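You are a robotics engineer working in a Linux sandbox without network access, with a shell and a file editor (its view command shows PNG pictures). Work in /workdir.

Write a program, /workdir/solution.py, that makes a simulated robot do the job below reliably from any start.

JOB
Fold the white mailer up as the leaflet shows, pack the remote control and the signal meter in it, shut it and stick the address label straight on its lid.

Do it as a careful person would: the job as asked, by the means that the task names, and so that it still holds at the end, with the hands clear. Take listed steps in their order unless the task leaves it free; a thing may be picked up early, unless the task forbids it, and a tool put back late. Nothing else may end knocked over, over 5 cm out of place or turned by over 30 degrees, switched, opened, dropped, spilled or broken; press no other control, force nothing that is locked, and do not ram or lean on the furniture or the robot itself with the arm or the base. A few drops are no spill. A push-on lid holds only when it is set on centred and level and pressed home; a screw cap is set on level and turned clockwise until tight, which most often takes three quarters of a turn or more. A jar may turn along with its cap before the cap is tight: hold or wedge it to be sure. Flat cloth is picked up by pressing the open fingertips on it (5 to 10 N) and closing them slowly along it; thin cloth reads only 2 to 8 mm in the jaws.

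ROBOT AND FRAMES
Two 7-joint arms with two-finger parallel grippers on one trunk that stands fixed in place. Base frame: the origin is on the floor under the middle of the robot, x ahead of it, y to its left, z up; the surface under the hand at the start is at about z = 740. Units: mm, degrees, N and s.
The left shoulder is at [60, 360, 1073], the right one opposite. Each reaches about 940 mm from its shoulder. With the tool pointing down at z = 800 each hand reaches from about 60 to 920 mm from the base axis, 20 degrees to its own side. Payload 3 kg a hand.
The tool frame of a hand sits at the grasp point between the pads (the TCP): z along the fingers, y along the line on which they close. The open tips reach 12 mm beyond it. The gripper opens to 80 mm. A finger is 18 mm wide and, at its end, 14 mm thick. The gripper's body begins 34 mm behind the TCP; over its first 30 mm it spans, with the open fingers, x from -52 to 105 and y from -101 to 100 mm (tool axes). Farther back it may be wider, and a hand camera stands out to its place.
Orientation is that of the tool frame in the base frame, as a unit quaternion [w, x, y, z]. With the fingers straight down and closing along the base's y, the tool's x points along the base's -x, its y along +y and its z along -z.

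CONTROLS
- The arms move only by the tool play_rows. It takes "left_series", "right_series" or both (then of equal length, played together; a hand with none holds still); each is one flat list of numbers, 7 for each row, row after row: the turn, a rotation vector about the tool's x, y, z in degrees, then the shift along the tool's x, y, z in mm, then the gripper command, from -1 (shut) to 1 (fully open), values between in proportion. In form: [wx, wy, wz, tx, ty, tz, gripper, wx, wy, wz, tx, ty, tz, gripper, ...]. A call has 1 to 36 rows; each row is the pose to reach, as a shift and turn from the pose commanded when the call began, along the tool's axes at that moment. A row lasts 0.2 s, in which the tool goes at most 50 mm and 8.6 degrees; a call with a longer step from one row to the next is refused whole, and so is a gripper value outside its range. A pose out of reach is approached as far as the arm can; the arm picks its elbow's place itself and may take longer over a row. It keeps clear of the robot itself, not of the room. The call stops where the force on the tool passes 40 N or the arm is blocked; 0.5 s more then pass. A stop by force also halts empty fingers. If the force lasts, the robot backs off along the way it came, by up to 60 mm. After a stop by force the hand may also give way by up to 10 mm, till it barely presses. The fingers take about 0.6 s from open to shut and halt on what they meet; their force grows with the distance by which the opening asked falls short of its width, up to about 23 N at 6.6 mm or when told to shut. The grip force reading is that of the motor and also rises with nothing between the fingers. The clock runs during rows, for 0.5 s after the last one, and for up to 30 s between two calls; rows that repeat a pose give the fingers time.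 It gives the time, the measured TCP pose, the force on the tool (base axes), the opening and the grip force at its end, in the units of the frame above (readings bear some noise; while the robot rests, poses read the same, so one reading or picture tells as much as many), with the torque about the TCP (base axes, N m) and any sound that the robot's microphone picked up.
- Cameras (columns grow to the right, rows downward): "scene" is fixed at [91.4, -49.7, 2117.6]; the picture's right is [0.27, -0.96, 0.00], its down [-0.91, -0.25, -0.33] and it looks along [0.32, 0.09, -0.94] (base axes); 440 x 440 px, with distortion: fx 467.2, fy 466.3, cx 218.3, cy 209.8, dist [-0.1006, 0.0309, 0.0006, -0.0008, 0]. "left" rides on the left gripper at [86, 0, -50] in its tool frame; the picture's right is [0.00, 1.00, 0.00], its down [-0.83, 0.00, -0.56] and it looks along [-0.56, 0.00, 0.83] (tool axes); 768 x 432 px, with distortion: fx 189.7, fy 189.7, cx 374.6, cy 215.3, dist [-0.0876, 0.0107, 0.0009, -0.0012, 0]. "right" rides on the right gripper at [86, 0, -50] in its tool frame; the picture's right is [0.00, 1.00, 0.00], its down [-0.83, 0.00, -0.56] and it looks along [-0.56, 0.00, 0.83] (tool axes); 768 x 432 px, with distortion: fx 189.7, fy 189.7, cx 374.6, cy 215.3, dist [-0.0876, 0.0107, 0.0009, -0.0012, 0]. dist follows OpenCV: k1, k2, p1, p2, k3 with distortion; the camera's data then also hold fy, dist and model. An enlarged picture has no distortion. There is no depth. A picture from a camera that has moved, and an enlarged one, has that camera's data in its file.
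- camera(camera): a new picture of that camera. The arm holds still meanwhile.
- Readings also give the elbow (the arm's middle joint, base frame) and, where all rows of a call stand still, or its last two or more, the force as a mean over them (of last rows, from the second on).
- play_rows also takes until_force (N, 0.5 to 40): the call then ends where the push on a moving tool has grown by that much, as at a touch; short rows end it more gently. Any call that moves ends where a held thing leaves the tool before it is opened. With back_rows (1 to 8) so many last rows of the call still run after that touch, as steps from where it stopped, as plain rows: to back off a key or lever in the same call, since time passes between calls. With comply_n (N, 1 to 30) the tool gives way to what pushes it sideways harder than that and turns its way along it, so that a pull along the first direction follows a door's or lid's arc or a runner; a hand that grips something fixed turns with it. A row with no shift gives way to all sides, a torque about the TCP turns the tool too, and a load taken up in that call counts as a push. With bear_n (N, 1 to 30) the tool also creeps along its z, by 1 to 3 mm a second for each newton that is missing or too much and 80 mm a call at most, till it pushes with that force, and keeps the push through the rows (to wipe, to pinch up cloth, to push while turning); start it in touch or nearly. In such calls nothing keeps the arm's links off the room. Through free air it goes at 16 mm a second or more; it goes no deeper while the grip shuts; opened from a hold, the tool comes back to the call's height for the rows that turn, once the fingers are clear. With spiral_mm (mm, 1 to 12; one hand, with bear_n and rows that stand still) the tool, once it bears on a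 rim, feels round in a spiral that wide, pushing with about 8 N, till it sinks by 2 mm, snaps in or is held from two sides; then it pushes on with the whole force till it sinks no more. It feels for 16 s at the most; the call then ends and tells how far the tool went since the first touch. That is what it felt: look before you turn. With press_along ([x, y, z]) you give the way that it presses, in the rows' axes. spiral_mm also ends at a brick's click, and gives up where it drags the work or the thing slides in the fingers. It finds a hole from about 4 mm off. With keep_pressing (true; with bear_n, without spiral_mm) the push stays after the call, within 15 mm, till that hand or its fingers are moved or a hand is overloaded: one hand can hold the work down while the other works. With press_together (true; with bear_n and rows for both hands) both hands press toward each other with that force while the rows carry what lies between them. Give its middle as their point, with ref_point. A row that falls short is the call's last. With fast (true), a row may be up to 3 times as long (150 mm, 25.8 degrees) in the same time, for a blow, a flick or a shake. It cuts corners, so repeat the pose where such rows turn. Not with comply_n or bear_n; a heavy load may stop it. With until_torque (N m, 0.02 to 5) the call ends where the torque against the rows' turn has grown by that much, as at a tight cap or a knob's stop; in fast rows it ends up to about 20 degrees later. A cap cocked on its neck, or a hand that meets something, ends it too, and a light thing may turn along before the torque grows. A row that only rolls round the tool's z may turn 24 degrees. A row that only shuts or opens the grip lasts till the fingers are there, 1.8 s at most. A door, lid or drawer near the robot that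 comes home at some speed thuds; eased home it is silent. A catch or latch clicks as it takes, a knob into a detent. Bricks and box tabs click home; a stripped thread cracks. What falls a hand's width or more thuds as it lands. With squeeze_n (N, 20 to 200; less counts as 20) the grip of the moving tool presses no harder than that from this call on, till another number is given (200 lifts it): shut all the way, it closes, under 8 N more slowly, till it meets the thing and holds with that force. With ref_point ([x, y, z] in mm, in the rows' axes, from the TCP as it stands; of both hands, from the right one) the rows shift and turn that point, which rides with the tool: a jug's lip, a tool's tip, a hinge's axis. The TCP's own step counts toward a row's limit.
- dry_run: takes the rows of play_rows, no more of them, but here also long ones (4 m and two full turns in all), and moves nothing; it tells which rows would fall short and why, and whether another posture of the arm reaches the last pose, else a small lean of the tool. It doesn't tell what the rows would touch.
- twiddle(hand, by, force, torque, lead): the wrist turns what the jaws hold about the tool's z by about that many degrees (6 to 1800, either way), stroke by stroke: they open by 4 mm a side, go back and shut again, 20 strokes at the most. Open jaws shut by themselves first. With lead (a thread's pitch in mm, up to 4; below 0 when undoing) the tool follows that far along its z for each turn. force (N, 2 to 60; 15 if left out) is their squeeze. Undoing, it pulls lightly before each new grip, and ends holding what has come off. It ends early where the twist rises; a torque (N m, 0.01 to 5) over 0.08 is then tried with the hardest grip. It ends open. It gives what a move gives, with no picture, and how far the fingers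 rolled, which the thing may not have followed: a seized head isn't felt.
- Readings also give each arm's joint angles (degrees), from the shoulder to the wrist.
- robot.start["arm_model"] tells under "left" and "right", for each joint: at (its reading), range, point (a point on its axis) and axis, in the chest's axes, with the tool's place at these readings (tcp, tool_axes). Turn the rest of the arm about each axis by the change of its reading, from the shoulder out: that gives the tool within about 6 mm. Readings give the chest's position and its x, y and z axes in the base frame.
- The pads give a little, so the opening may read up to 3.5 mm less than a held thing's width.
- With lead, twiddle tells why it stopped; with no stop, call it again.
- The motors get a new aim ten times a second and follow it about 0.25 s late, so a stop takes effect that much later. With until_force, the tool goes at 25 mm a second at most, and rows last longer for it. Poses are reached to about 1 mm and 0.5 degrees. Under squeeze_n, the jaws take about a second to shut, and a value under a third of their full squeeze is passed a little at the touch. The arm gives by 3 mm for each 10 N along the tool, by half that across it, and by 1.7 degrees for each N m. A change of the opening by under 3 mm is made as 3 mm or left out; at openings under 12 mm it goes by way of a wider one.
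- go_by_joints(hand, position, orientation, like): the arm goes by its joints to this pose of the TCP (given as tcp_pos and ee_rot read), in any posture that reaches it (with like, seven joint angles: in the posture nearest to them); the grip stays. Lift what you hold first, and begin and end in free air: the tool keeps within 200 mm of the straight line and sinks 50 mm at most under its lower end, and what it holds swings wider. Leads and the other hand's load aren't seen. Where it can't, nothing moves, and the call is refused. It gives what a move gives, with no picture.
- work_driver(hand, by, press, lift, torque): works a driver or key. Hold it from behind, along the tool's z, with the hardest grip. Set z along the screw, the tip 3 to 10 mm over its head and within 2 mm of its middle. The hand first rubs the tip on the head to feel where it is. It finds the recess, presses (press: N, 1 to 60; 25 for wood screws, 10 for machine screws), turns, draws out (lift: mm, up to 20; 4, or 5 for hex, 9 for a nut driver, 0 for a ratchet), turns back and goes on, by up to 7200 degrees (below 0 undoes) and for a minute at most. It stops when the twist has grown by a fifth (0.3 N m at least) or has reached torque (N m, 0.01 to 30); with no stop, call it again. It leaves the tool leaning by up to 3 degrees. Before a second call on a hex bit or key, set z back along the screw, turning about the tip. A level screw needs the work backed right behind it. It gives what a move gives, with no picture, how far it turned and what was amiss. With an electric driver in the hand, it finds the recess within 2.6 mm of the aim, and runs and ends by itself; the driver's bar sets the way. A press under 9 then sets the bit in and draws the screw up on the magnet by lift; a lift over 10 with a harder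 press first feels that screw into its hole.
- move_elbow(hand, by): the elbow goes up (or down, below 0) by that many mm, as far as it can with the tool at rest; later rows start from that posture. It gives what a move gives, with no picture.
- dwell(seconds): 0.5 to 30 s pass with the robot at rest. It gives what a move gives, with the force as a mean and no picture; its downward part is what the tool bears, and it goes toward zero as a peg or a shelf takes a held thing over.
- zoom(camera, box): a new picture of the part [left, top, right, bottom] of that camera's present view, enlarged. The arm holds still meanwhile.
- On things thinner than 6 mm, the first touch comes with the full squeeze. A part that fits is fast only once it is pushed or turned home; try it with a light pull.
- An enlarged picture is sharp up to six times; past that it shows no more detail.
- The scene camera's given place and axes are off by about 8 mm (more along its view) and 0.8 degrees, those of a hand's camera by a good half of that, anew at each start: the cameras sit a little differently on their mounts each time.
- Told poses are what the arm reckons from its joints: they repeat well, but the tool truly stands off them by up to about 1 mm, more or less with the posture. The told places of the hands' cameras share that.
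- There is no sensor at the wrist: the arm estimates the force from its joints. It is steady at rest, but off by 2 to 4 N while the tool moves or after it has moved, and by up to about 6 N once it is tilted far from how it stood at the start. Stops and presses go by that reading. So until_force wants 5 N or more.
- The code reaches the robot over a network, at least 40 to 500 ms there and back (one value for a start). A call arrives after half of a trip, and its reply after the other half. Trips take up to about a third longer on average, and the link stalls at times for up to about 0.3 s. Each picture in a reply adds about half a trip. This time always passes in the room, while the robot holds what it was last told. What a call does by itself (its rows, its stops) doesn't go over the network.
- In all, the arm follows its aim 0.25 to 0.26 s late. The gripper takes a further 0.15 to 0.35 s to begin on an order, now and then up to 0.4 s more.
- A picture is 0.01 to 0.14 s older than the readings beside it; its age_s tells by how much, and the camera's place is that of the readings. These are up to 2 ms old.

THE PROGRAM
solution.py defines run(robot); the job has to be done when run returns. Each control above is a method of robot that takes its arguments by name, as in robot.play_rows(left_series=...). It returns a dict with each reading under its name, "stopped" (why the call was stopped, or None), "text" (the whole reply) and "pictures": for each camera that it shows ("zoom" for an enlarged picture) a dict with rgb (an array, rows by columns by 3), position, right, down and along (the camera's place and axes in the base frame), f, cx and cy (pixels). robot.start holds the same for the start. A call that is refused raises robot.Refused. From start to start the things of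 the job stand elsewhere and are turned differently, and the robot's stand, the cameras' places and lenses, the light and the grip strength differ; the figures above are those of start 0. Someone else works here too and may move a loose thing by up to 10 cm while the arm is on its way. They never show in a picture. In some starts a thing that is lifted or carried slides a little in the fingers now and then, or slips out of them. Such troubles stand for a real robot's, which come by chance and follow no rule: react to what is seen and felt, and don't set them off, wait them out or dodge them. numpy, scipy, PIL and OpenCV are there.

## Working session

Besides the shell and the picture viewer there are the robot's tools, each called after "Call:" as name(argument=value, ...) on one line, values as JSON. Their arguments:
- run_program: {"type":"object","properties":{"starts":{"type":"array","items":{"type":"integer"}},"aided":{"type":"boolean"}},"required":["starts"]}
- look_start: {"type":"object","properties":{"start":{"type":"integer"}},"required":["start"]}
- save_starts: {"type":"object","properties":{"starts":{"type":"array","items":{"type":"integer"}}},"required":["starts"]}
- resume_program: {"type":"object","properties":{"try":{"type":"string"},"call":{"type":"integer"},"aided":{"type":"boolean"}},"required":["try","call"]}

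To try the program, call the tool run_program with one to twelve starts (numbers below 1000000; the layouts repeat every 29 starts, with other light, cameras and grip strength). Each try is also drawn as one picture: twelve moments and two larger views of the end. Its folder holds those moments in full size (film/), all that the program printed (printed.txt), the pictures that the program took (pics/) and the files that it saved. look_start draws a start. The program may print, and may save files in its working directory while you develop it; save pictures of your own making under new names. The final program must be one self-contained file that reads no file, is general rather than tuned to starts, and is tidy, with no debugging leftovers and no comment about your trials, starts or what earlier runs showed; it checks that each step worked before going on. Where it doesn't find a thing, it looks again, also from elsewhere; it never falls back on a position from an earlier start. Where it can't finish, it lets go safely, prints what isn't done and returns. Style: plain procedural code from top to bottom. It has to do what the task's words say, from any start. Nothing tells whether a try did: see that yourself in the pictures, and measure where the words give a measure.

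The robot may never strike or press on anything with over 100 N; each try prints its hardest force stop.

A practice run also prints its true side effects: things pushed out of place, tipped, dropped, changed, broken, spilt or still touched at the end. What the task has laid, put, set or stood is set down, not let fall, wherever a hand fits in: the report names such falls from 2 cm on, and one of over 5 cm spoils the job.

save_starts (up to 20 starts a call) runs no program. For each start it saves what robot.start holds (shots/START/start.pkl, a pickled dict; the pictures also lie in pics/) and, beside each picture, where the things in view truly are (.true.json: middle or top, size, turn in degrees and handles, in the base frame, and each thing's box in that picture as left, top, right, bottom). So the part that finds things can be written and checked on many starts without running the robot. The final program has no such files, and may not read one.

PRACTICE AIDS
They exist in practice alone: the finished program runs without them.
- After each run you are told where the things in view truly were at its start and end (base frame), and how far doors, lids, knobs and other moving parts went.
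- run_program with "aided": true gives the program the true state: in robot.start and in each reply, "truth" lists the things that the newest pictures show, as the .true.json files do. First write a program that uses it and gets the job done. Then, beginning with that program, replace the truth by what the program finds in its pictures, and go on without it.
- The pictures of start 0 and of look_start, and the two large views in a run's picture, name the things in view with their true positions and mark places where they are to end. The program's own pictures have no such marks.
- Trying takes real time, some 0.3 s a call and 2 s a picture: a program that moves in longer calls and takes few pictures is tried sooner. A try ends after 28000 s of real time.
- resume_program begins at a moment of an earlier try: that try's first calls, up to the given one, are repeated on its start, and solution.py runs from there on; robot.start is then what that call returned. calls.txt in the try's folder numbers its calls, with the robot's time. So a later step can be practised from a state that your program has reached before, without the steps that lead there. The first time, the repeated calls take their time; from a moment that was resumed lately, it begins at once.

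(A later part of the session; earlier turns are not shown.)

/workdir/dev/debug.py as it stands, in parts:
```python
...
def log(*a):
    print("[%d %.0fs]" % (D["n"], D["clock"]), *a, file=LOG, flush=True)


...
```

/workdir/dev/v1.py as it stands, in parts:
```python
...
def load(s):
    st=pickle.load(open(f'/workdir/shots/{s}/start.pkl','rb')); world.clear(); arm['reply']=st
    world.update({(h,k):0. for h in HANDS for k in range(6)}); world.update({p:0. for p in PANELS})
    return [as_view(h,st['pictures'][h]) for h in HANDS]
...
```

```bash
cd /workdir && sed -n 1,75p src/b_vision.py; echo ...; grep -n "^def " src/b_vision.py; sed -n '/^def search/,/^def footprint/p' src/b_vision.py; sed -n '/^def find(/,$p' src/b_vision.py
```

```text
# ---------------------------------------------------------------- shapes

def both_halves(half):
    return np.array(half + [(-u, v) for u, v in half[::-1]], float)


EAR = np.array([(92.3, 54.7), (135, 54.7), (139, 58.5), (139, 92.5), (114, 107), (92.3, 108.3)])
WING = np.array([(84.5, 113), (92, 114), (100, 117.5), (108, 123.5), (116, 131.5), (124, 142), (133, 155),
                 (133, 185.5), (84.5, 203)])
INNER = np.array([(161.8, -48.7), (217, -45.5), (217, -9), (220, -9), (220, 9), (217, 9), (217, 45.5), (161.8, 48.7)])

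# Each panel of the blank: the panel it hangs on, the azimuth and distance of its crease, and its outline.
PANELS = {
    "floor": (None, 0, 0, rectangle(-95.8, 95.8, -51.5, 51.5)),
    "front": ("floor", -90, 51.5, both_halves([(92.3, -51.5), (92.3, -110.5), (10.5, -110.5), (6, -102)])),
    "back": ("floor", 90, 51.5, rectangle(-92.3, 92.3, 51.5, 110.5)),
    "lid": ("back", 90, 110.5, rectangle(-84.5, 84.5, 110.5, 210.1)),
    "tuck": ("lid", 90, 210.1, both_halves([(79, 210.1), (79, 240.5), (76, 251.5), (68, 259.5), (57, 262.5)])),
}
for side, sign in SIDE.items():
    outward = 90 - 90 * sign
    PANELS[side + " wing"] = ("lid", outward, 84.5, WING * (sign, 1))
    PANELS[side + " front ear"] = ("front", outward, 92.3, EAR * (sign, -1))
    PANELS[side + " back ear"] = ("back", outward, 92.3, EAR * (sign, 1))
    PANELS[side + " outer"] = ("floor", outward, 95.8, rectangle(95.8, 154.8, -52.6, 52.6) * (sign, 1))
    PANELS[side + " top"] = (side + " outer", outward, 154.8, rectangle(154.8, 161.8, -52.6, 52.6) * (sign, 1))
    PANELS[side + " inner"] = (side + " top", outward, 161.8, INNER * (sign, 1))

# Length along u and v, and the heights of the underside and the top, of the other things.
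SIZES = {"remote": (132, 40, 0, 16), "meter": (90, 50, 0, 17), "label": (60, 84, 75, 75), "leaflet": (420, 0, 0, 0)}

# Weights of red, green and blue, each as a multiple of the table's, that set a thing off from what is round it.
COLOURS = {"box": (-1.4, 0, 1), "remote": (-2, 0, 0), "meter": (0, 1, -1), "label": (0, 1, 0)}


def plates(name):
    """A thing as flat plates: name -> (axes, origin, outline, half thickness)."""
    axes = spin(world[name, "yaw"])
    if name != "box":
        length, breadth, low, high = SIZES[name]
        origin = point(0, 0, (low + high) / 2 + world.get((name, "rise"), 0), place(name))
        axes = axes @ turn((1, 0, 0), world.get((name, "roll"), 0)) @ turn((0, 1, 0), world.get((name, "pitch"), 0))
        return {name: (axes, origin, rectangle(-length / 2, length / 2, -breadth / 2, breadth / 2), (high - low) / 2)}
    found = {}
    for panel, (parent, azimuth, distance, outline) in PANELS.items():
        if parent is None:
            found[panel] = (axes, point(0, 0, 1.5), outline, 1.5)
            continue
        parent_axes, origin = found[parent][:2]
        crease = np.append(distance * unit(azimuth), 0)
        fold = turn((*unit(azimuth - 90), 0), world[panel])
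        found[panel] = (parent_axes @ fold, origin + parent_axes @ (crease - fold @ crease), outline, 1.5)
    return found


def rim(outline, spacing=5):
    """Points along an outline, and the direction out of it at each."""
    ahead = np.roll(outline, -1, axis=0)
    sense = np.sign(np.sum(outline[:, 0] * ahead[:, 1] - outline[:, 1] * ahead[:, 0]))
    points, normals = [], []
    for start, step in zip(outline, ahead - outline):
        length = np.linalg.norm(step)
        count = int(length // spacing)
        for k in range(count):
            points.append([*(start + step * (k + 0.5) / count), 0])
            normals.append([sense * step[1] / length, -sense * step[0] / length, 0])
    return np.array(points), np.array(normals)


# ---------------------------------------------------------------- pictures

def as_view(hand, picture):
    """A hand camera's picture, with the tool's axes and its colours as multiples of the table's."""
...
5:def both_halves(half):
38:def plates(name):
58:def rim(outline, spacing=5):
74:def as_view(hand, picture):
88:def rays(view, points):
93:def project(view, points):
106:def in_sight(view, points):
115:def sample(image, pixels):
119:def wide_view(hand):
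124:def corners(shape):
129:def silhouette(view, shape, scale=1.0):
139:def outline_marks(view, shape):
160:def edge_offsets(image, pixels, out, scale, reach):
174:def fit_edges(views, name, spread, reaches=(10, 6, 4, 2.5, 1.5, 1.5)):
215:def share(tally, *names):
221:def loose(name, mm, degrees):
231:def cells(points):
236:def likeness(tones, kind):
253:def standing(*names):
266:def table_map(views, kind, height, behind=()):
279:def stencil(outlines, yaw, grow=0, radius=300):
290:def best_match(terms, yaws, radius, allowed=True):
312:def footprint(name):
317:def covered(outlines, where, grow=0):
325:def find_table(views):
335:def on_table(margin=0):
340:def plan_view():
348:def find(views, name, near=None):
383:def close_view(hand, name, margin=30):
397:def shadow(view, height):
406:def find_folded(views, mm, yaws, hinge, angles):
419:def search(views, choices):
438:def round_about(mm, degrees):
def search(views, choices):
    """Set each of some entries of world in turn to the choice at which the mailer best covers the card in the views."""
    scores = []
    for view in views:
        size = tuple(int(length * 0.25) for length in view["rgb"].shape[1::-1])
        grey = cv2.resize(likeness(view["tones"], "grey"), size, interpolation=cv2.INTER_AREA)
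        area = (np.linalg.norm(view["position"] - point(0, 0, 0)) / (0.25 * view["f"])) ** 2
        card = cv2.resize(likeness(view["tones"], "card"), size, interpolation=cv2.INTER_AREA)
        grey = np.where(silhouette(view, standing("floor"), 0.25), card, grey)
        scores.append(np.where(silhouette(view, standing("label", "leaflet"), 0.25), -0.5, 2 * grey - 1) * area)
    for key, values in choices.items():
        expected, totals = world[key], []
        for world[key] in values:
            shape = plates("box")
            totals.append(sum(np.sum(score * silhouette(view, shape, 0.25)) for view, score in zip(views, scores))
                          - 4 * abs(world[key] - expected))
        world[key] = float(values[np.argmax(totals)])


def round_about(mm, degrees):
    """Choices for the mailer's place, in steps from the present one."""
    return {key: world[key] + step * np.arange(-4, 5) for key, step in loose("box", mm, degrees).items()}
def find(views, name, near=None):
    """Search the views for a thing, anywhere or near a point, and note its place. Tells whether it was there."""
    allowed = on_table(-20)
    if near is not None:
        allowed = allowed & (np.linalg.norm(GRID - near[:2], axis=-1) < 170)
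    if name == "box":
        card = table_map(views, "card", corners(plates("box"))[:, 2].mean() - TABLE)
        terms = [(card, 1, plan_view(), 0), (card, -1, plan_view(), 24)]
        yaws, radius, enough = range(-180, 180, 5), 320, 0.5
    elif name == "leaflet":
        paper = table_map(views, "grey", 0) * ~covered(plan_view(), place("box"), 6)
        foot, beside = rectangle(-215, 215, 0, 40), rectangle(222, 260, 0, 40)
        terms = [(paper, 1, [foot], 0), (paper, -1, [-foot], 0), (paper, -0.3, [beside, beside * (-1, 1)], 0),
                 (table_map(views, "card", 0), 0.3, [foot + (0, 60)], 0)]
        yaws, radius, enough = range(-120, -59, 2), 280, 0.7
    elif name == "label":
        card, dark = table_map(views, "card", 75), table_map(views, "dark", 75)
        sheet, beside = rectangle(-30, 30, -42, 42), rectangle(36, 52, -10, 90)
        terms = [(card, 1, [sheet], 0), (card, -1, [sheet], 12),
                 (dark, 1, [beside, beside * (-1, 1), rectangle(-36, 36, 50, 90)], 0)]
        yaws, radius, enough = range(-180, 180, 5), 120, 1.2
    else:
        own, wood = (table_map(views, kind, 14, ("label", "leaflet"))
                     for kind in ("dark" if name == "remote" else "yellow", "wood"))
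        body = [footprint(name)]
        terms = [(own, 1, body, 0), (own, -1, body, 20), (wood, -0.5, body, 0)]
        yaws, radius, enough = range(-90, 90, 5), 100, 0.3 if name == "remote" else 0.25
        allowed = allowed & ~covered(plan_view(), place("box"), 0 if world["front"] < 60 else 12)
    score, where = best_match(terms, yaws, radius, allowed)
    world[name, "score"] = score
    if score > enough:
        set_place(name, where)
    return score > enough


def close_view(hand, name, margin=30):
    """An enlarged picture of a thing, from where the hand is."""
    position, axes = measured(hand)
    lens = dict(world[hand, "lens"], position=position + axes @ CAMERA, tool=axes)
    points = corners(plates(name))
    pixels = project(lens, points)
    border = margin * lens["f"] / np.linalg.norm(points - lens["position"], axis=1).min()
    size = np.array(lens["rgb"].shape[1::-1])
    low = np.clip(pixels.min(axis=0) - border, 0, size - 60)
    high = np.clip(pixels.max(axis=0) + border, low + 60, size)
    box = [int(number) for number in (*low, *high)]
    return as_view(hand, arm["robot"].zoom(camera=hand, box=box)["pictures"]["zoom"])


def shadow(view, height):
    """The outlines of the mailer's panels as a view shows them against a level plane, from the mailer's origin."""
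    eye, outlines = view["position"], []
    for axes, origin, outline, _ in plates("box").values():
        ray = origin + outline @ axes[:, :2].T - eye
        outlines.append(eye[:2] + ray[:, :2] * (TABLE + height - eye[2]) / ray[:, 2:] - place("box")[:2])
    return outlines


def find_folded(views, mm, yaws, hinge, angles):
    """Search at once for the place of the mailer as it is folded, and for the angle of one of its hinges."""
    maps = [(2 * table_map([view], "grey", 30, ("label", "leaflet")) - 1) * on_table() for view in views]
    allowed = np.linalg.norm(GRID - place("box")[:2], axis=-1) < mm
    best = (-np.inf,)
    for world["box", "yaw"] in world["box", "yaw"] + yaws:
        for world[hinge] in angles:
            score = sum(cv2.filter2D(image, -1, stencil(shadow(view, 30), 0)) for view, image in zip(views, maps))
            best = max(best, (score[allowed].max(), *GRID[allowed][score[allowed].argmax()], world["box", "yaw"], world[hinge]))
    set_place("box", best[1:4])
    world[hinge] = float(best[4])


def search(views, choices):
    """Set each of some entries of world in turn to the choice at which the mailer best covers the card in the views."""
    scores = []
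    for view in views:
        size = tuple(int(length * 0.25) for length in view["rgb"].shape[1::-1])
        grey = cv2.resize(likeness(view["tones"], "grey"), size, interpolation=cv2.INTER_AREA)
        area = (np.linalg.norm(view["position"] - point(0, 0, 0)) / (0.25 * view["f"])) ** 2
        card = cv2.resize(likeness(view["tones"], "card"), size, interpolation=cv2.INTER_AREA)
        grey = np.where(silhouette(view, standing("floor"), 0.25), card, grey)
        scores.append(np.where(silhouette(view, standing("label", "leaflet"), 0.25), -0.5, 2 * grey - 1) * area)
    for key, values in choices.items():
        expected, totals = world[key], []
        for world[key] in values:
            shape = plates("box")
            totals.append(sum(np.sum(score * silhouette(view, shape, 0.25)) for view, score in zip(views, scores))
                          - 4 * abs(world[key] - expected))
        world[key] = float(values[np.argmax(totals)])


def round_about(mm, degrees):
    """Choices for the mailer's place, in steps from the present one."""
    return {key: world[key] + step * np.arange(-4, 5) for key, step in loose("box", mm, degrees).items()}
```

```bash
cd /workdir && sed -n '/^def likeness/,/^def stencil/p' src/b_vision.py; cat dev/off.py; grep -h "== lies_inside" runs/08[5-9]_start*/log.txt | wc -l; cat > /tmp/t.py <<'E'
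exec(open('/workdir/dev/off.py').read())
import re,glob
ims=[]
for d in sorted(glob.glob('/workdir/runs/08[5-9]_start*')):
    for k,l in enumerate(x for x in open(d+'/log.txt') if '== lies_inside' in x):
        n=int(l[1:].split()[0])
        try: v=pickle.load(open(f'{d}/v{n-1:03d}.pkl','rb'))
        except FileNotFoundError: continue
        im=cv2.resize(v['view']['rgb'],(300,300),interpolation=cv2.INTER_AREA); cv2.putText(im,f'{d[-11:]} {n}',(2,14),0,0.5,(255,0,0),1); ims.append(im)
ims+= [ims[0]*0]*(-len(ims)%5)
cv2.imwrite('/tmp/m.png',np.vstack([np.hstack(ims[i:i+5]) for i in range(0,len(ims),5)])[...,::-1])
E
python /tmp/t.py
```

```text
def likeness(tones, kind):
    """From 0 to 1: how much each pixel looks like a kind of surface."""
    red, green, blue = np.moveaxis(tones + 0.02, -1, 0)
    grey = np.clip(np.log(blue / red) / 0.2 - 1.25, 0, 1)
    if kind == "card":
        return grey * np.clip(green / 0.4 - 3, 0, 1)
    if kind == "dark":
        return grey * np.clip(5 - red / 0.2, 0, 1)
    if kind == "yellow":
        return np.clip(np.log(green / blue) / 0.2 - 1.3, 0, 1)
    if kind == "wood":
        return np.clip(3 - np.maximum(abs(np.log(blue / red)), 2 * abs(np.log(green / red))) / 0.12, 0, 1)
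    if kind == "shade":
        return np.clip(green / 4, 0, 1)
    return grey


def standing(*names):
    """The feeder and the leaflet as plates, a little larger than they are, and the drop in front of the table."""
    shape = {}
    if "floor" in names:
        shape["floor"] = (np.eye(3), np.array([world["edge"] + 8, 0, TABLE]), rectangle(-300, 0, -700, 700), 0)
    if "label" in names:
        shape["feeder"] = (spin(world["label", "yaw"]), point(0, 0, 40, place("label")), rectangle(-70, 70, -50, 110), 42)
    if "leaflet" in names:
        shape["leaflet"] = (spin(world["leaflet", "yaw"]) @ turn((1, 0, 0), 54), point(0, 0, 0, place("leaflet")),
                            rectangle(-220, 220, 0, 340), 8)
    return shape


def table_map(views, kind, height, behind=()):
    """A map of a level plane over the table: the mean likeness in the views that show it, one half where none does."""
    points = np.dstack([GRID, np.full(GRID.shape[:2], TABLE + height)])
    total, weight = np.full(GRID.shape[:2], 0.5e-6), 1e-6
    for view in views:
        steepness = (view["position"][2] - TABLE) / np.linalg.norm(points - view["position"], axis=-1)
        pixels = project(view, points)
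        trust = in_sight(view, points) * steepness ** 4 * (sample(silhouette(view, standing(*behind)), pixels) == 0)
        total += trust * likeness(sample(view["tones"], pixels), kind)
        weight += trust
    return np.float32(total / weight)


def stencil(outlines, yaw, grow=0, radius=300):
import sys,time,glob,pickle
exec(compile(''.join(open(f).read() for f in sorted(glob.glob('/workdir/src/[a-h]_*.py'))),'sol','exec'))
np.set_printoptions(precision=1,suppress=True,linewidth=200)
THING = {"box": "white mailer", "remote": "remote control", "meter": "signal meter", "label": "address label"}
def rdir(r): return glob.glob(f'/workdir/runs/{r}')[0] if glob.glob(f'/workdir/runs/{r}') else glob.glob(f'/workdir/runs/{r}*')[0]
def loadv(r,n,setworld=True):
    d=pickle.load(open(f'{rdir(r)}/v{n:03d}.pkl','rb'))
    if setworld: world.clear(); world.update(d['world']); arm['reply']=d['reply']
    v=d['view']; v['tones']=(v['rgb']/d['world'][v['hand'],'wood']).astype(np.float32); v['truth']=d['truth']
    return v
def loads(r,k):
    d=pickle.load(open(f'{rdir(r)}/state{k:02d}.pkl','rb')); world.clear(); world.update(d['world']); arm.update(d['arm']); return d
def err(name,T):
    t=T[THING[name]]; d=(place(name)[:2]-t['centre'][:2])@spin(t['yaw'])[:2,:2]
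    return np.r_[d,wrap(world[name,'yaw']-t['yaw'],360 if name in('box','label') else 180)]
def draw(v,name,img=None,col=(255,0,0)):
    img=np.ascontiguousarray(v['rgb']).copy() if img is None else img
    for axes,origin,outline,half in plates(name).values():
        P=origin+outline@axes[:,:2].T
        Q=np.vstack([np.linspace(a,b,6) for a,b in zip(P,np.roll(P,-1,0))])
        cv2.polylines(img,[np.int32(project(v,Q)*16)],True,col,1,cv2.LINE_AA,4)
    return img
def sheet(imgs,path,cols=2,h=430):
    imgs=[cv2.resize(i,(int(i.shape[1]*h/i.shape[0]),h),interpolation=cv2.INTER_AREA) for i in imgs]; w=max(i.shape[1] for i in imgs)
    imgs=[np.pad(i,((0,0),(0,w-i.shape[1]),(0,0))) for i in imgs]; imgs+=[imgs[0]*0]*(-len(imgs)%cols)
    cv2.imwrite(path,np.vstack([np.hstack(imgs[k:k+cols]) for k in range(0,len(imgs),cols)])[...,::-1])
15
```

View /tmp/m.png

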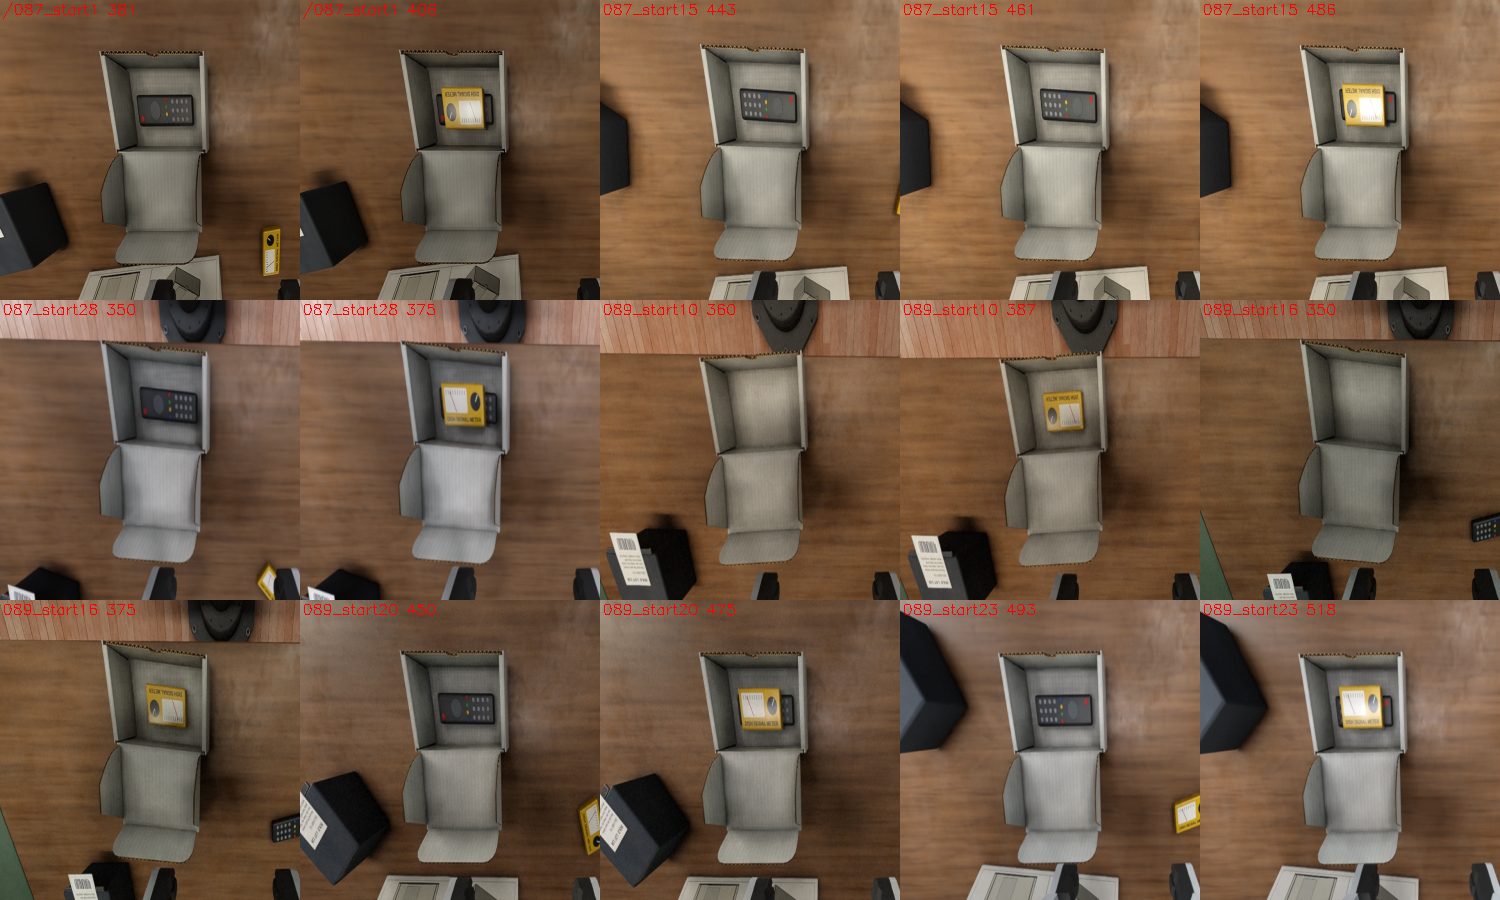

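```bash
cd /workdir; wc -l src/*.py; cat src/a_core.py src/c_look.py
```

```text
  252 src/a_core.py
  440 src/b_vision.py
  115 src/c_look.py
  208 src/d_plan.py
  295 src/e_fold.py
  193 src/f_pack.py
  200 src/g_label.py
  102 src/h_run.py
 1805 total
"""Fold the white mailer, pack the remote control and the signal meter, shut it and stick the label on.

Lengths are in mm and angles in degrees. The mailer's own frame has its origin on the table under the middle
of the floor panel: u runs to the right, v toward the lid and z up. Azimuths count from u toward v.
"""
import cv2
import numpy as np
from scipy.spatial.transform import Rotation

HANDS = ("left", "right")
SIDE = {"left": -1, "right": 1}
OTHER = {"left": "right", "right": "left"}
TABLE = 740.0
DOWN = np.diag([-1.0, 1.0, -1.0])
TIP = (0, 0, 12)
CAMERA = (86, 0, -50)
SHOULDER = {"left": np.array([60, 360, 1073.0]), "right": np.array([60, -360, 1073.0])}
SQUARE = (0, 0, -90)  # a frame in which u is the robot's right and v is straight ahead
ITEMS = ("remote", "meter")

arm = {}    # the robot, its last reply, and the pose and opening asked of each hand
world = {}  # what has been measured: places, hinge angles, camera mounts, colours


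class Trouble(Exception):
    """A step did not go as planned."""


# ---------------------------------------------------------------- geometry

def turn(axis, degrees):
    return cv2.Rodrigues(np.radians(degrees) * np.array(axis, float))[0]


def spin(degrees):
    return turn((0, 0, 1), degrees)


def unit(degrees):
    return np.array([np.cos(np.radians(degrees)), np.sin(np.radians(degrees))])


def wrap(degrees, period=360):
    return (degrees + period / 2) % period - period / 2


def rectangle(u0, u1, v0, v1):
    return np.array([(u0, v0), (u1, v0), (u1, v1), (u0, v1)], float)


def place(name):
    return np.array([world[name, "x"], world[name, "y"], world[name, "yaw"]])


def set_place(name, where):
    world[name, "x"], world[name, "y"], world[name, "yaw"] = map(float, where)


def laid(outline, where):
    """An outline carried from a thing's own frame to its place on the table."""
    return np.asarray(outline, float) @ spin(where[2])[:2, :2].T + where[:2]


def point(u, v, z, where=None):
    x, y, yaw = place("box") if where is None else where
    return np.array([x, y, TABLE]) + spin(yaw) @ (u, v, z)


def along_box(vector):
    return np.asarray(vector, float) @ spin(world["box", "yaw"])


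def tool(camera, tilt=0, toward=0, where=None):
    """Fingers down with the camera at an azimuth, then the tips swung by tilt toward another azimuth."""
    yaw = world["box", "yaw"] if where is None else where[2]
    return spin(yaw) @ turn((*unit(toward - 90), 0), tilt) @ spin(camera - 180) @ DOWN


def leaning(camera, lean):
    return tool(camera, lean, camera + 180)


def at(u, v, z, axes, opening=0, spot=TIP, where=None):
    """The pose that brings a spot of the tool to a point of the mailer's frame."""
    return point(u, v, z, where) - axes @ np.array(spot, float), axes, opening


def lowest_at(u, v, z, axes, opening=0, across=0):
    """The pose that brings the lowest line of the rounded fingertips to a point."""
    return at(u, v, z + 1.5, axes, opening, (7.5 * np.clip(-20 * axes[2, 0], -1, 1), across, 10.5))


def mirrored(hand, azimuth):
    return azimuth if hand == "right" else 180 - azimuth


# ---------------------------------------------------------------- motion

def measured(hand):
    w, x, y, z = arm["reply"][hand + "_ee_rot"]
    return np.array(arm["reply"][hand + "_tcp_pos"], float), Rotation.from_quat([x, y, z, w]).as_matrix()


def tip(hand):
    position, axes = measured(hand)
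    return along_box(position + axes @ TIP - point(0, 0, 0))


def force(hand):
    return along_box(arm["reply"][hand + "_wrist_force"])


def width(hand):
    return arm["reply"][hand + "_width"]


def off_shoulder(hand, position, axes):
    """A position moved away from the shoulder, where the elbow cannot bend far enough for an upright hand."""
    wrist = position - 210 * axes[:, 2] - SHOULDER[hand]
    distance = np.linalg.norm(wrist[:2])
    short = 88 + np.sqrt(max(0, 210 ** 2 - wrist[2] ** 2)) - distance
    return position + np.append(wrist[:2] / distance, 0) * max(0, short) * (axes[2, 2] < -0.9)


def rows_along(hand, way, mm, degrees):
    position, axes, _ = arm[hand]
    rows = []
    for goal, goal_axes, opening in way:
        swing = Rotation.from_matrix(axes.T @ goal_axes).as_rotvec(degrees=True)
        count = int(max(1, np.ceil(np.linalg.norm(goal - position) / mm), np.ceil(np.linalg.norm(swing) / degrees)))
        for part in np.arange(1, count + 1) / count:
            turned = axes @ turn(swing, part)
            rows.append((off_shoulder(hand, position + (goal - position) * part, turned), turned, opening))
        position, axes = goal, goal_axes
    return rows


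def move(ways, mm=40, degrees=8, slack=12, **options):
    """Play one list of poses (position, axes, opening) for each hand, at most mm and degrees a row."""
    rows = {hand: rows_along(hand, way, mm, degrees) for hand, way in ways.items()}
    count, arm["busy"] = max(map(len, rows.values())), next(iter(ways))
    for first in range(0, count, 36):
        batch = {hand: [mine[min(k, len(mine) - 1)] for k in range(first, min(first + 36, count))]
                 for hand, mine in rows.items()}
        series = {}
        for hand, mine in batch.items():
            start, start_axes, _ = arm[hand]
            series[hand + "_series"] = [float(number) for position, axes, opening in mine for number in (
                *Rotation.from_matrix(start_axes.T @ axes).as_rotvec(degrees=True),
                *((position - start) @ start_axes), np.clip(opening / 40 - 1, -1, 1))]
        reply = arm["reply"] = arm["robot"].play_rows(**series, **options)
        arm["clicks"] += "click" in str(reply.get("heard"))
        stop = reply["stopped"]
        for hand, mine in batch.items():
            astray = stop or "bear_n" in options or f"{hand} hand out of reach" in reply["text"]
            arm[hand] = (*measured(hand), mine[-1][2]) if astray else mine[-1]
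        if stop and ("left the tool" in stop or "until_force" in options):
            return False
        if stop:
            raise Trouble("a move was stopped: " + stop)
        for hand in batch:
            if np.linalg.norm(measured(hand)[0] - arm[hand][0]) > slack:
                raise Trouble(f"the {hand} hand fell short of its aim")
    return True


def go(hand, *way, **options):
    return move({hand: way}, **options)


def persist(hand, *way):
    """Follow a short way, and finish it slowly where a jolt of the card stops the move."""
    try:
        go(hand, *way)
    except Trouble:
        go(hand, way[-1], mm=1.5)


def shifted(hand, by=(0, 0, 0), opening=None):
    position, axes, asked = arm[hand]
    return position + by, axes, asked if opening is None else opening


def jaws(hand, opening, rows=4, **options):
    go(hand, *[shifted(hand, opening=opening)] * rows, **options)
    return width(hand)


def wait(seconds):
    arm["reply"] = arm["robot"].dwell(seconds=seconds)


def edge_on(ways, newtons):
    """Go slowly from pose to pose till the push on the hands has grown by some newtons. Tells at which pose."""
    free = {hand: force(hand) for hand in ways}
    for step, poses in enumerate(zip(*ways.values())):
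        move({hand: [pose] for hand, pose in zip(ways, poses)}, mm=2.5, slack=25)
        if np.mean([np.linalg.norm(force(hand) - free[hand]) for hand in ways]) > newtons:
            break
    return step


def feel_table(poses):
    """Set fingertips gently on the table, where their poses would just touch it. Tells how high each one met it."""
    def raised(heights):
        return {hand: [(position + (0, 0, heights[hand]), *rest)] for hand, (position, *rest) in poses.items()}

    for z, mm in ((40, 30), (6, 11)):
        move(raised(dict.fromkeys(poses, z)), mm=mm)
    move(raised(dict.fromkeys(poses, -1)), mm=1.2, until_force=30)
    met = {hand: measured(hand)[0][2] - pose[0][2] for hand, pose in poses.items()}
    if max(met.values()) > 2.1:
        raise Trouble("a finger came down on something")
    move(raised({hand: z + 3 for hand, z in met.items()}))
    return met


def bear(hand, newtons, by=(0, 0, 0), rows=6):
    """Press straight down and keep the push while the other hand works."""
    down = [float(number) for number in -arm[hand][1][2]]
    go(hand, *[shifted(hand, by)] * rows, bear_n=newtons, keep_pressing=True, press_along=down)


def lift_off(hand, by=20):
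    pose = shifted(hand, (0, 0, by))
    go(hand, pose, pose, mm=15, slack=99)
    arm[hand] = (*measured(hand), pose[2])


def natural_joints(hand, position, axes):
    bearing = SIDE[hand] * np.degrees(np.arctan2(*(position - SHOULDER[hand])[1::-1]))
    camera = wrap(SIDE[hand] * np.degrees(np.arctan2(axes[1, 0], axes[0, 0])) + 90) + 90
    return [bearing, -10, 0, 145, 0, 40, bearing - camera]


def elbow_out(hand, pose):
    """A posture that keeps the wrist of a leaning hand on its own side, away from the other arm."""
    return np.add(natural_joints(hand, *pose[:2]), (-105, 28, 100, 15, 0, -30, 0))


def travel(hand, pose, joints=None):
    """Go through free air by the joints, into the given posture or one with the elbow up."""
    position, axes = off_shoulder(hand, *pose[:2]), pose[1]
    x, y, z, w = Rotation.from_matrix(axes).as_quat()
    like = natural_joints(hand, position, axes) if joints is None else joints
    arm["reply"] = arm["robot"].go_by_joints(
        hand=hand, position=position.tolist(), orientation=[float(w), float(x), float(y), float(z)],
        like=[float(angle) for angle in like])
    if arm["reply"]["stopped"]:
        arm[hand] = (*measured(hand), arm[hand][2])
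        raise Trouble("a move was stopped: " + arm["reply"]["stopped"])
    arm[hand] = (position, axes, arm[hand][2])


# ---------------------------------------------------------------- looking

def rise(height=200):
    """Take both hands straight up to a height above the table."""
    ways = {hand: [shifted(hand, (0, 0, TABLE + height - arm[hand][0][2]))]
            for hand in HANDS if arm[hand][0][2] < TABLE + height - 5}
    if ways:
        move(ways, slack=60)


def watching(hand, x, y, z=330, camera=270, tilt=15):
    """The pose that holds a hand's camera over a point of the table."""
    return at(-y, x, z, tool(mirrored(hand, camera), tilt, 270, SQUARE), 80, CAMERA, SQUARE)


def aside(hand):
    return watching(hand, 440, -SIDE[hand] * 340)


def bring_hands(poses, *elbows_out):
    """Take both hands through free air to two poses, the one whose way is clearer first."""
    rise()
    room = {hand: np.linalg.norm(poses[hand][0][:2] - arm[OTHER[hand]][0][:2]) for hand in HANDS}
    first, second = sorted(HANDS, key=room.get, reverse=True)
    postures = {hand: elbow_out(hand, poses[hand]) for hand in elbows_out}
    try:
        travel(first, poses[first], postures.get(first))
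    except arm["robot"].Refused:
        travel(second, aside(second))
        travel(first, poses[first], postures.get(first))
    travel(second, poses[second], postures.get(second))
    move({hand: [poses[hand]] * 3 for hand in HANDS})


def overhead(camera=270, tilt=15, apart=135, ahead=-35, z=330):
    """Poses that hold the two cameras left and right above the middle of the mailer."""
    points = corners(plates("box"))
    x, y, _ = (points.min(axis=0) + points.max(axis=0)) / 2
    return {hand: watching(hand, x + ahead, y - SIDE[hand] * apart, z, camera, tilt) for hand in HANDS}


def look(**hinges):
    """Measure the mailer from above. Hinges that may stand anywhere are given with the angles to try."""
    bring_hands(overhead())
    hinges = {name.replace("_", " "): angles for name, angles in hinges.items()}
    spread = {name: 20 if name in hinges else 3 for name in PANELS if name in hinges or name not in world["fast"]}
    before = dict(world)
    for attempt in range(3):
        if attempt:
            world.update(before)
            bring_hands(overhead(z=280 + 70 * attempt))
            views = [wide_view(hand) for hand in HANDS]
            if world["back"] < 30:
                find(views, "box", place("box") if attempt == 1 else None)
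            else:
                hinge, angles = next(iter(hinges.items()), ("lid", [world["lid"]]))
                find_folded(views, 170 * attempt, np.arange(-60, 61, 10), hinge, angles[::3])
                find_folded(views, 40, np.arange(-12, 13, 3), hinge, angles[::2])
            bring_hands(overhead())
        views = [close_view(hand, "box") for hand in HANDS]
        search(views, {**hinges, **round_about(6, 2)})
        fit_edges(views, "box", loose("box", 20, 10), (12, 6))
        search(views, hinges)
        tally = fit_edges(views, "box", {**loose("box", 10, 5), **spread}, (6, 4, 2.5, 1.5, 1.5))
        world.update({name: min(world[name], 90.0) for name in PANELS if name.endswith(("ear", "lid"))})
        if share(tally) > 0.55:
            return tally
    raise Trouble("the mailer was not found")


def calibrate():
    """Find how the hand cameras sit on their mounts, from pictures of the flat blank taken from three sides."""
    mounts = {(hand, k): 4 if k < 3 else 0.5 for hand in HANDS for k in range(6)}
    for _ in range(3):
        views = []
        for poses in (overhead(z=270), overhead(0, 0, 250, 0, 260), overhead(90, 0, 130, 130, 290),
                      overhead(0, 0, 220, 60, 330), overhead()):
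            move({hand: [pose] for hand, pose in poses.items()})
            views += [close_view(hand, "box") for hand in HANDS]
        world.update(dict.fromkeys(mounts, 0.0))
        fit_edges(views, "box", {**loose("box", 30, 10), **mounts}, (20, 14, 10, 6, 4, 2.5, 1.5))
        if min(share(fit_edges([view], "box", loose("box", 0.01, 0.01), (2,))) for view in views) > 0.6:
            return
        world.update(dict.fromkeys(mounts, 0.0))
        find([wide_view(hand) for hand in HANDS], "box")
    raise Trouble("the flat mailer could not be measured")


def survey():
    """Find the table and everything on it."""
    views, names = [], ("box", "leaflet", "label", *ITEMS)
    for x, apart, z in ((440, 200, 400), (540, 330, 370), (360, 140, 450)):
        move({hand: [watching(hand, x, 30 - SIDE[hand] * apart, z)] for hand in HANDS})
        views += [wide_view(hand) for hand in HANDS]
        find_table(views)
        if all(find(views, name) for name in names):
            break
    else:
        raise Trouble("not all of the things were found")
    calibrate()
    find_table(views)
    for name in names[1:]:
        find(views, name, place(name))


def relocate(hand, name):
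    """Measure a loose thing from where the hand is. Tells how far it lay from where it was last seen."""
    before = place(name)
    view = wide_view(hand)
    if not find([view], name, before):
        return np.inf
    fit_edges([close_view(hand, name)], name, loose(name, 10, 8))
    return np.linalg.norm(place(name)[:2] - before[:2]) + abs(wrap(place(name)[2] - before[2], 180))
```

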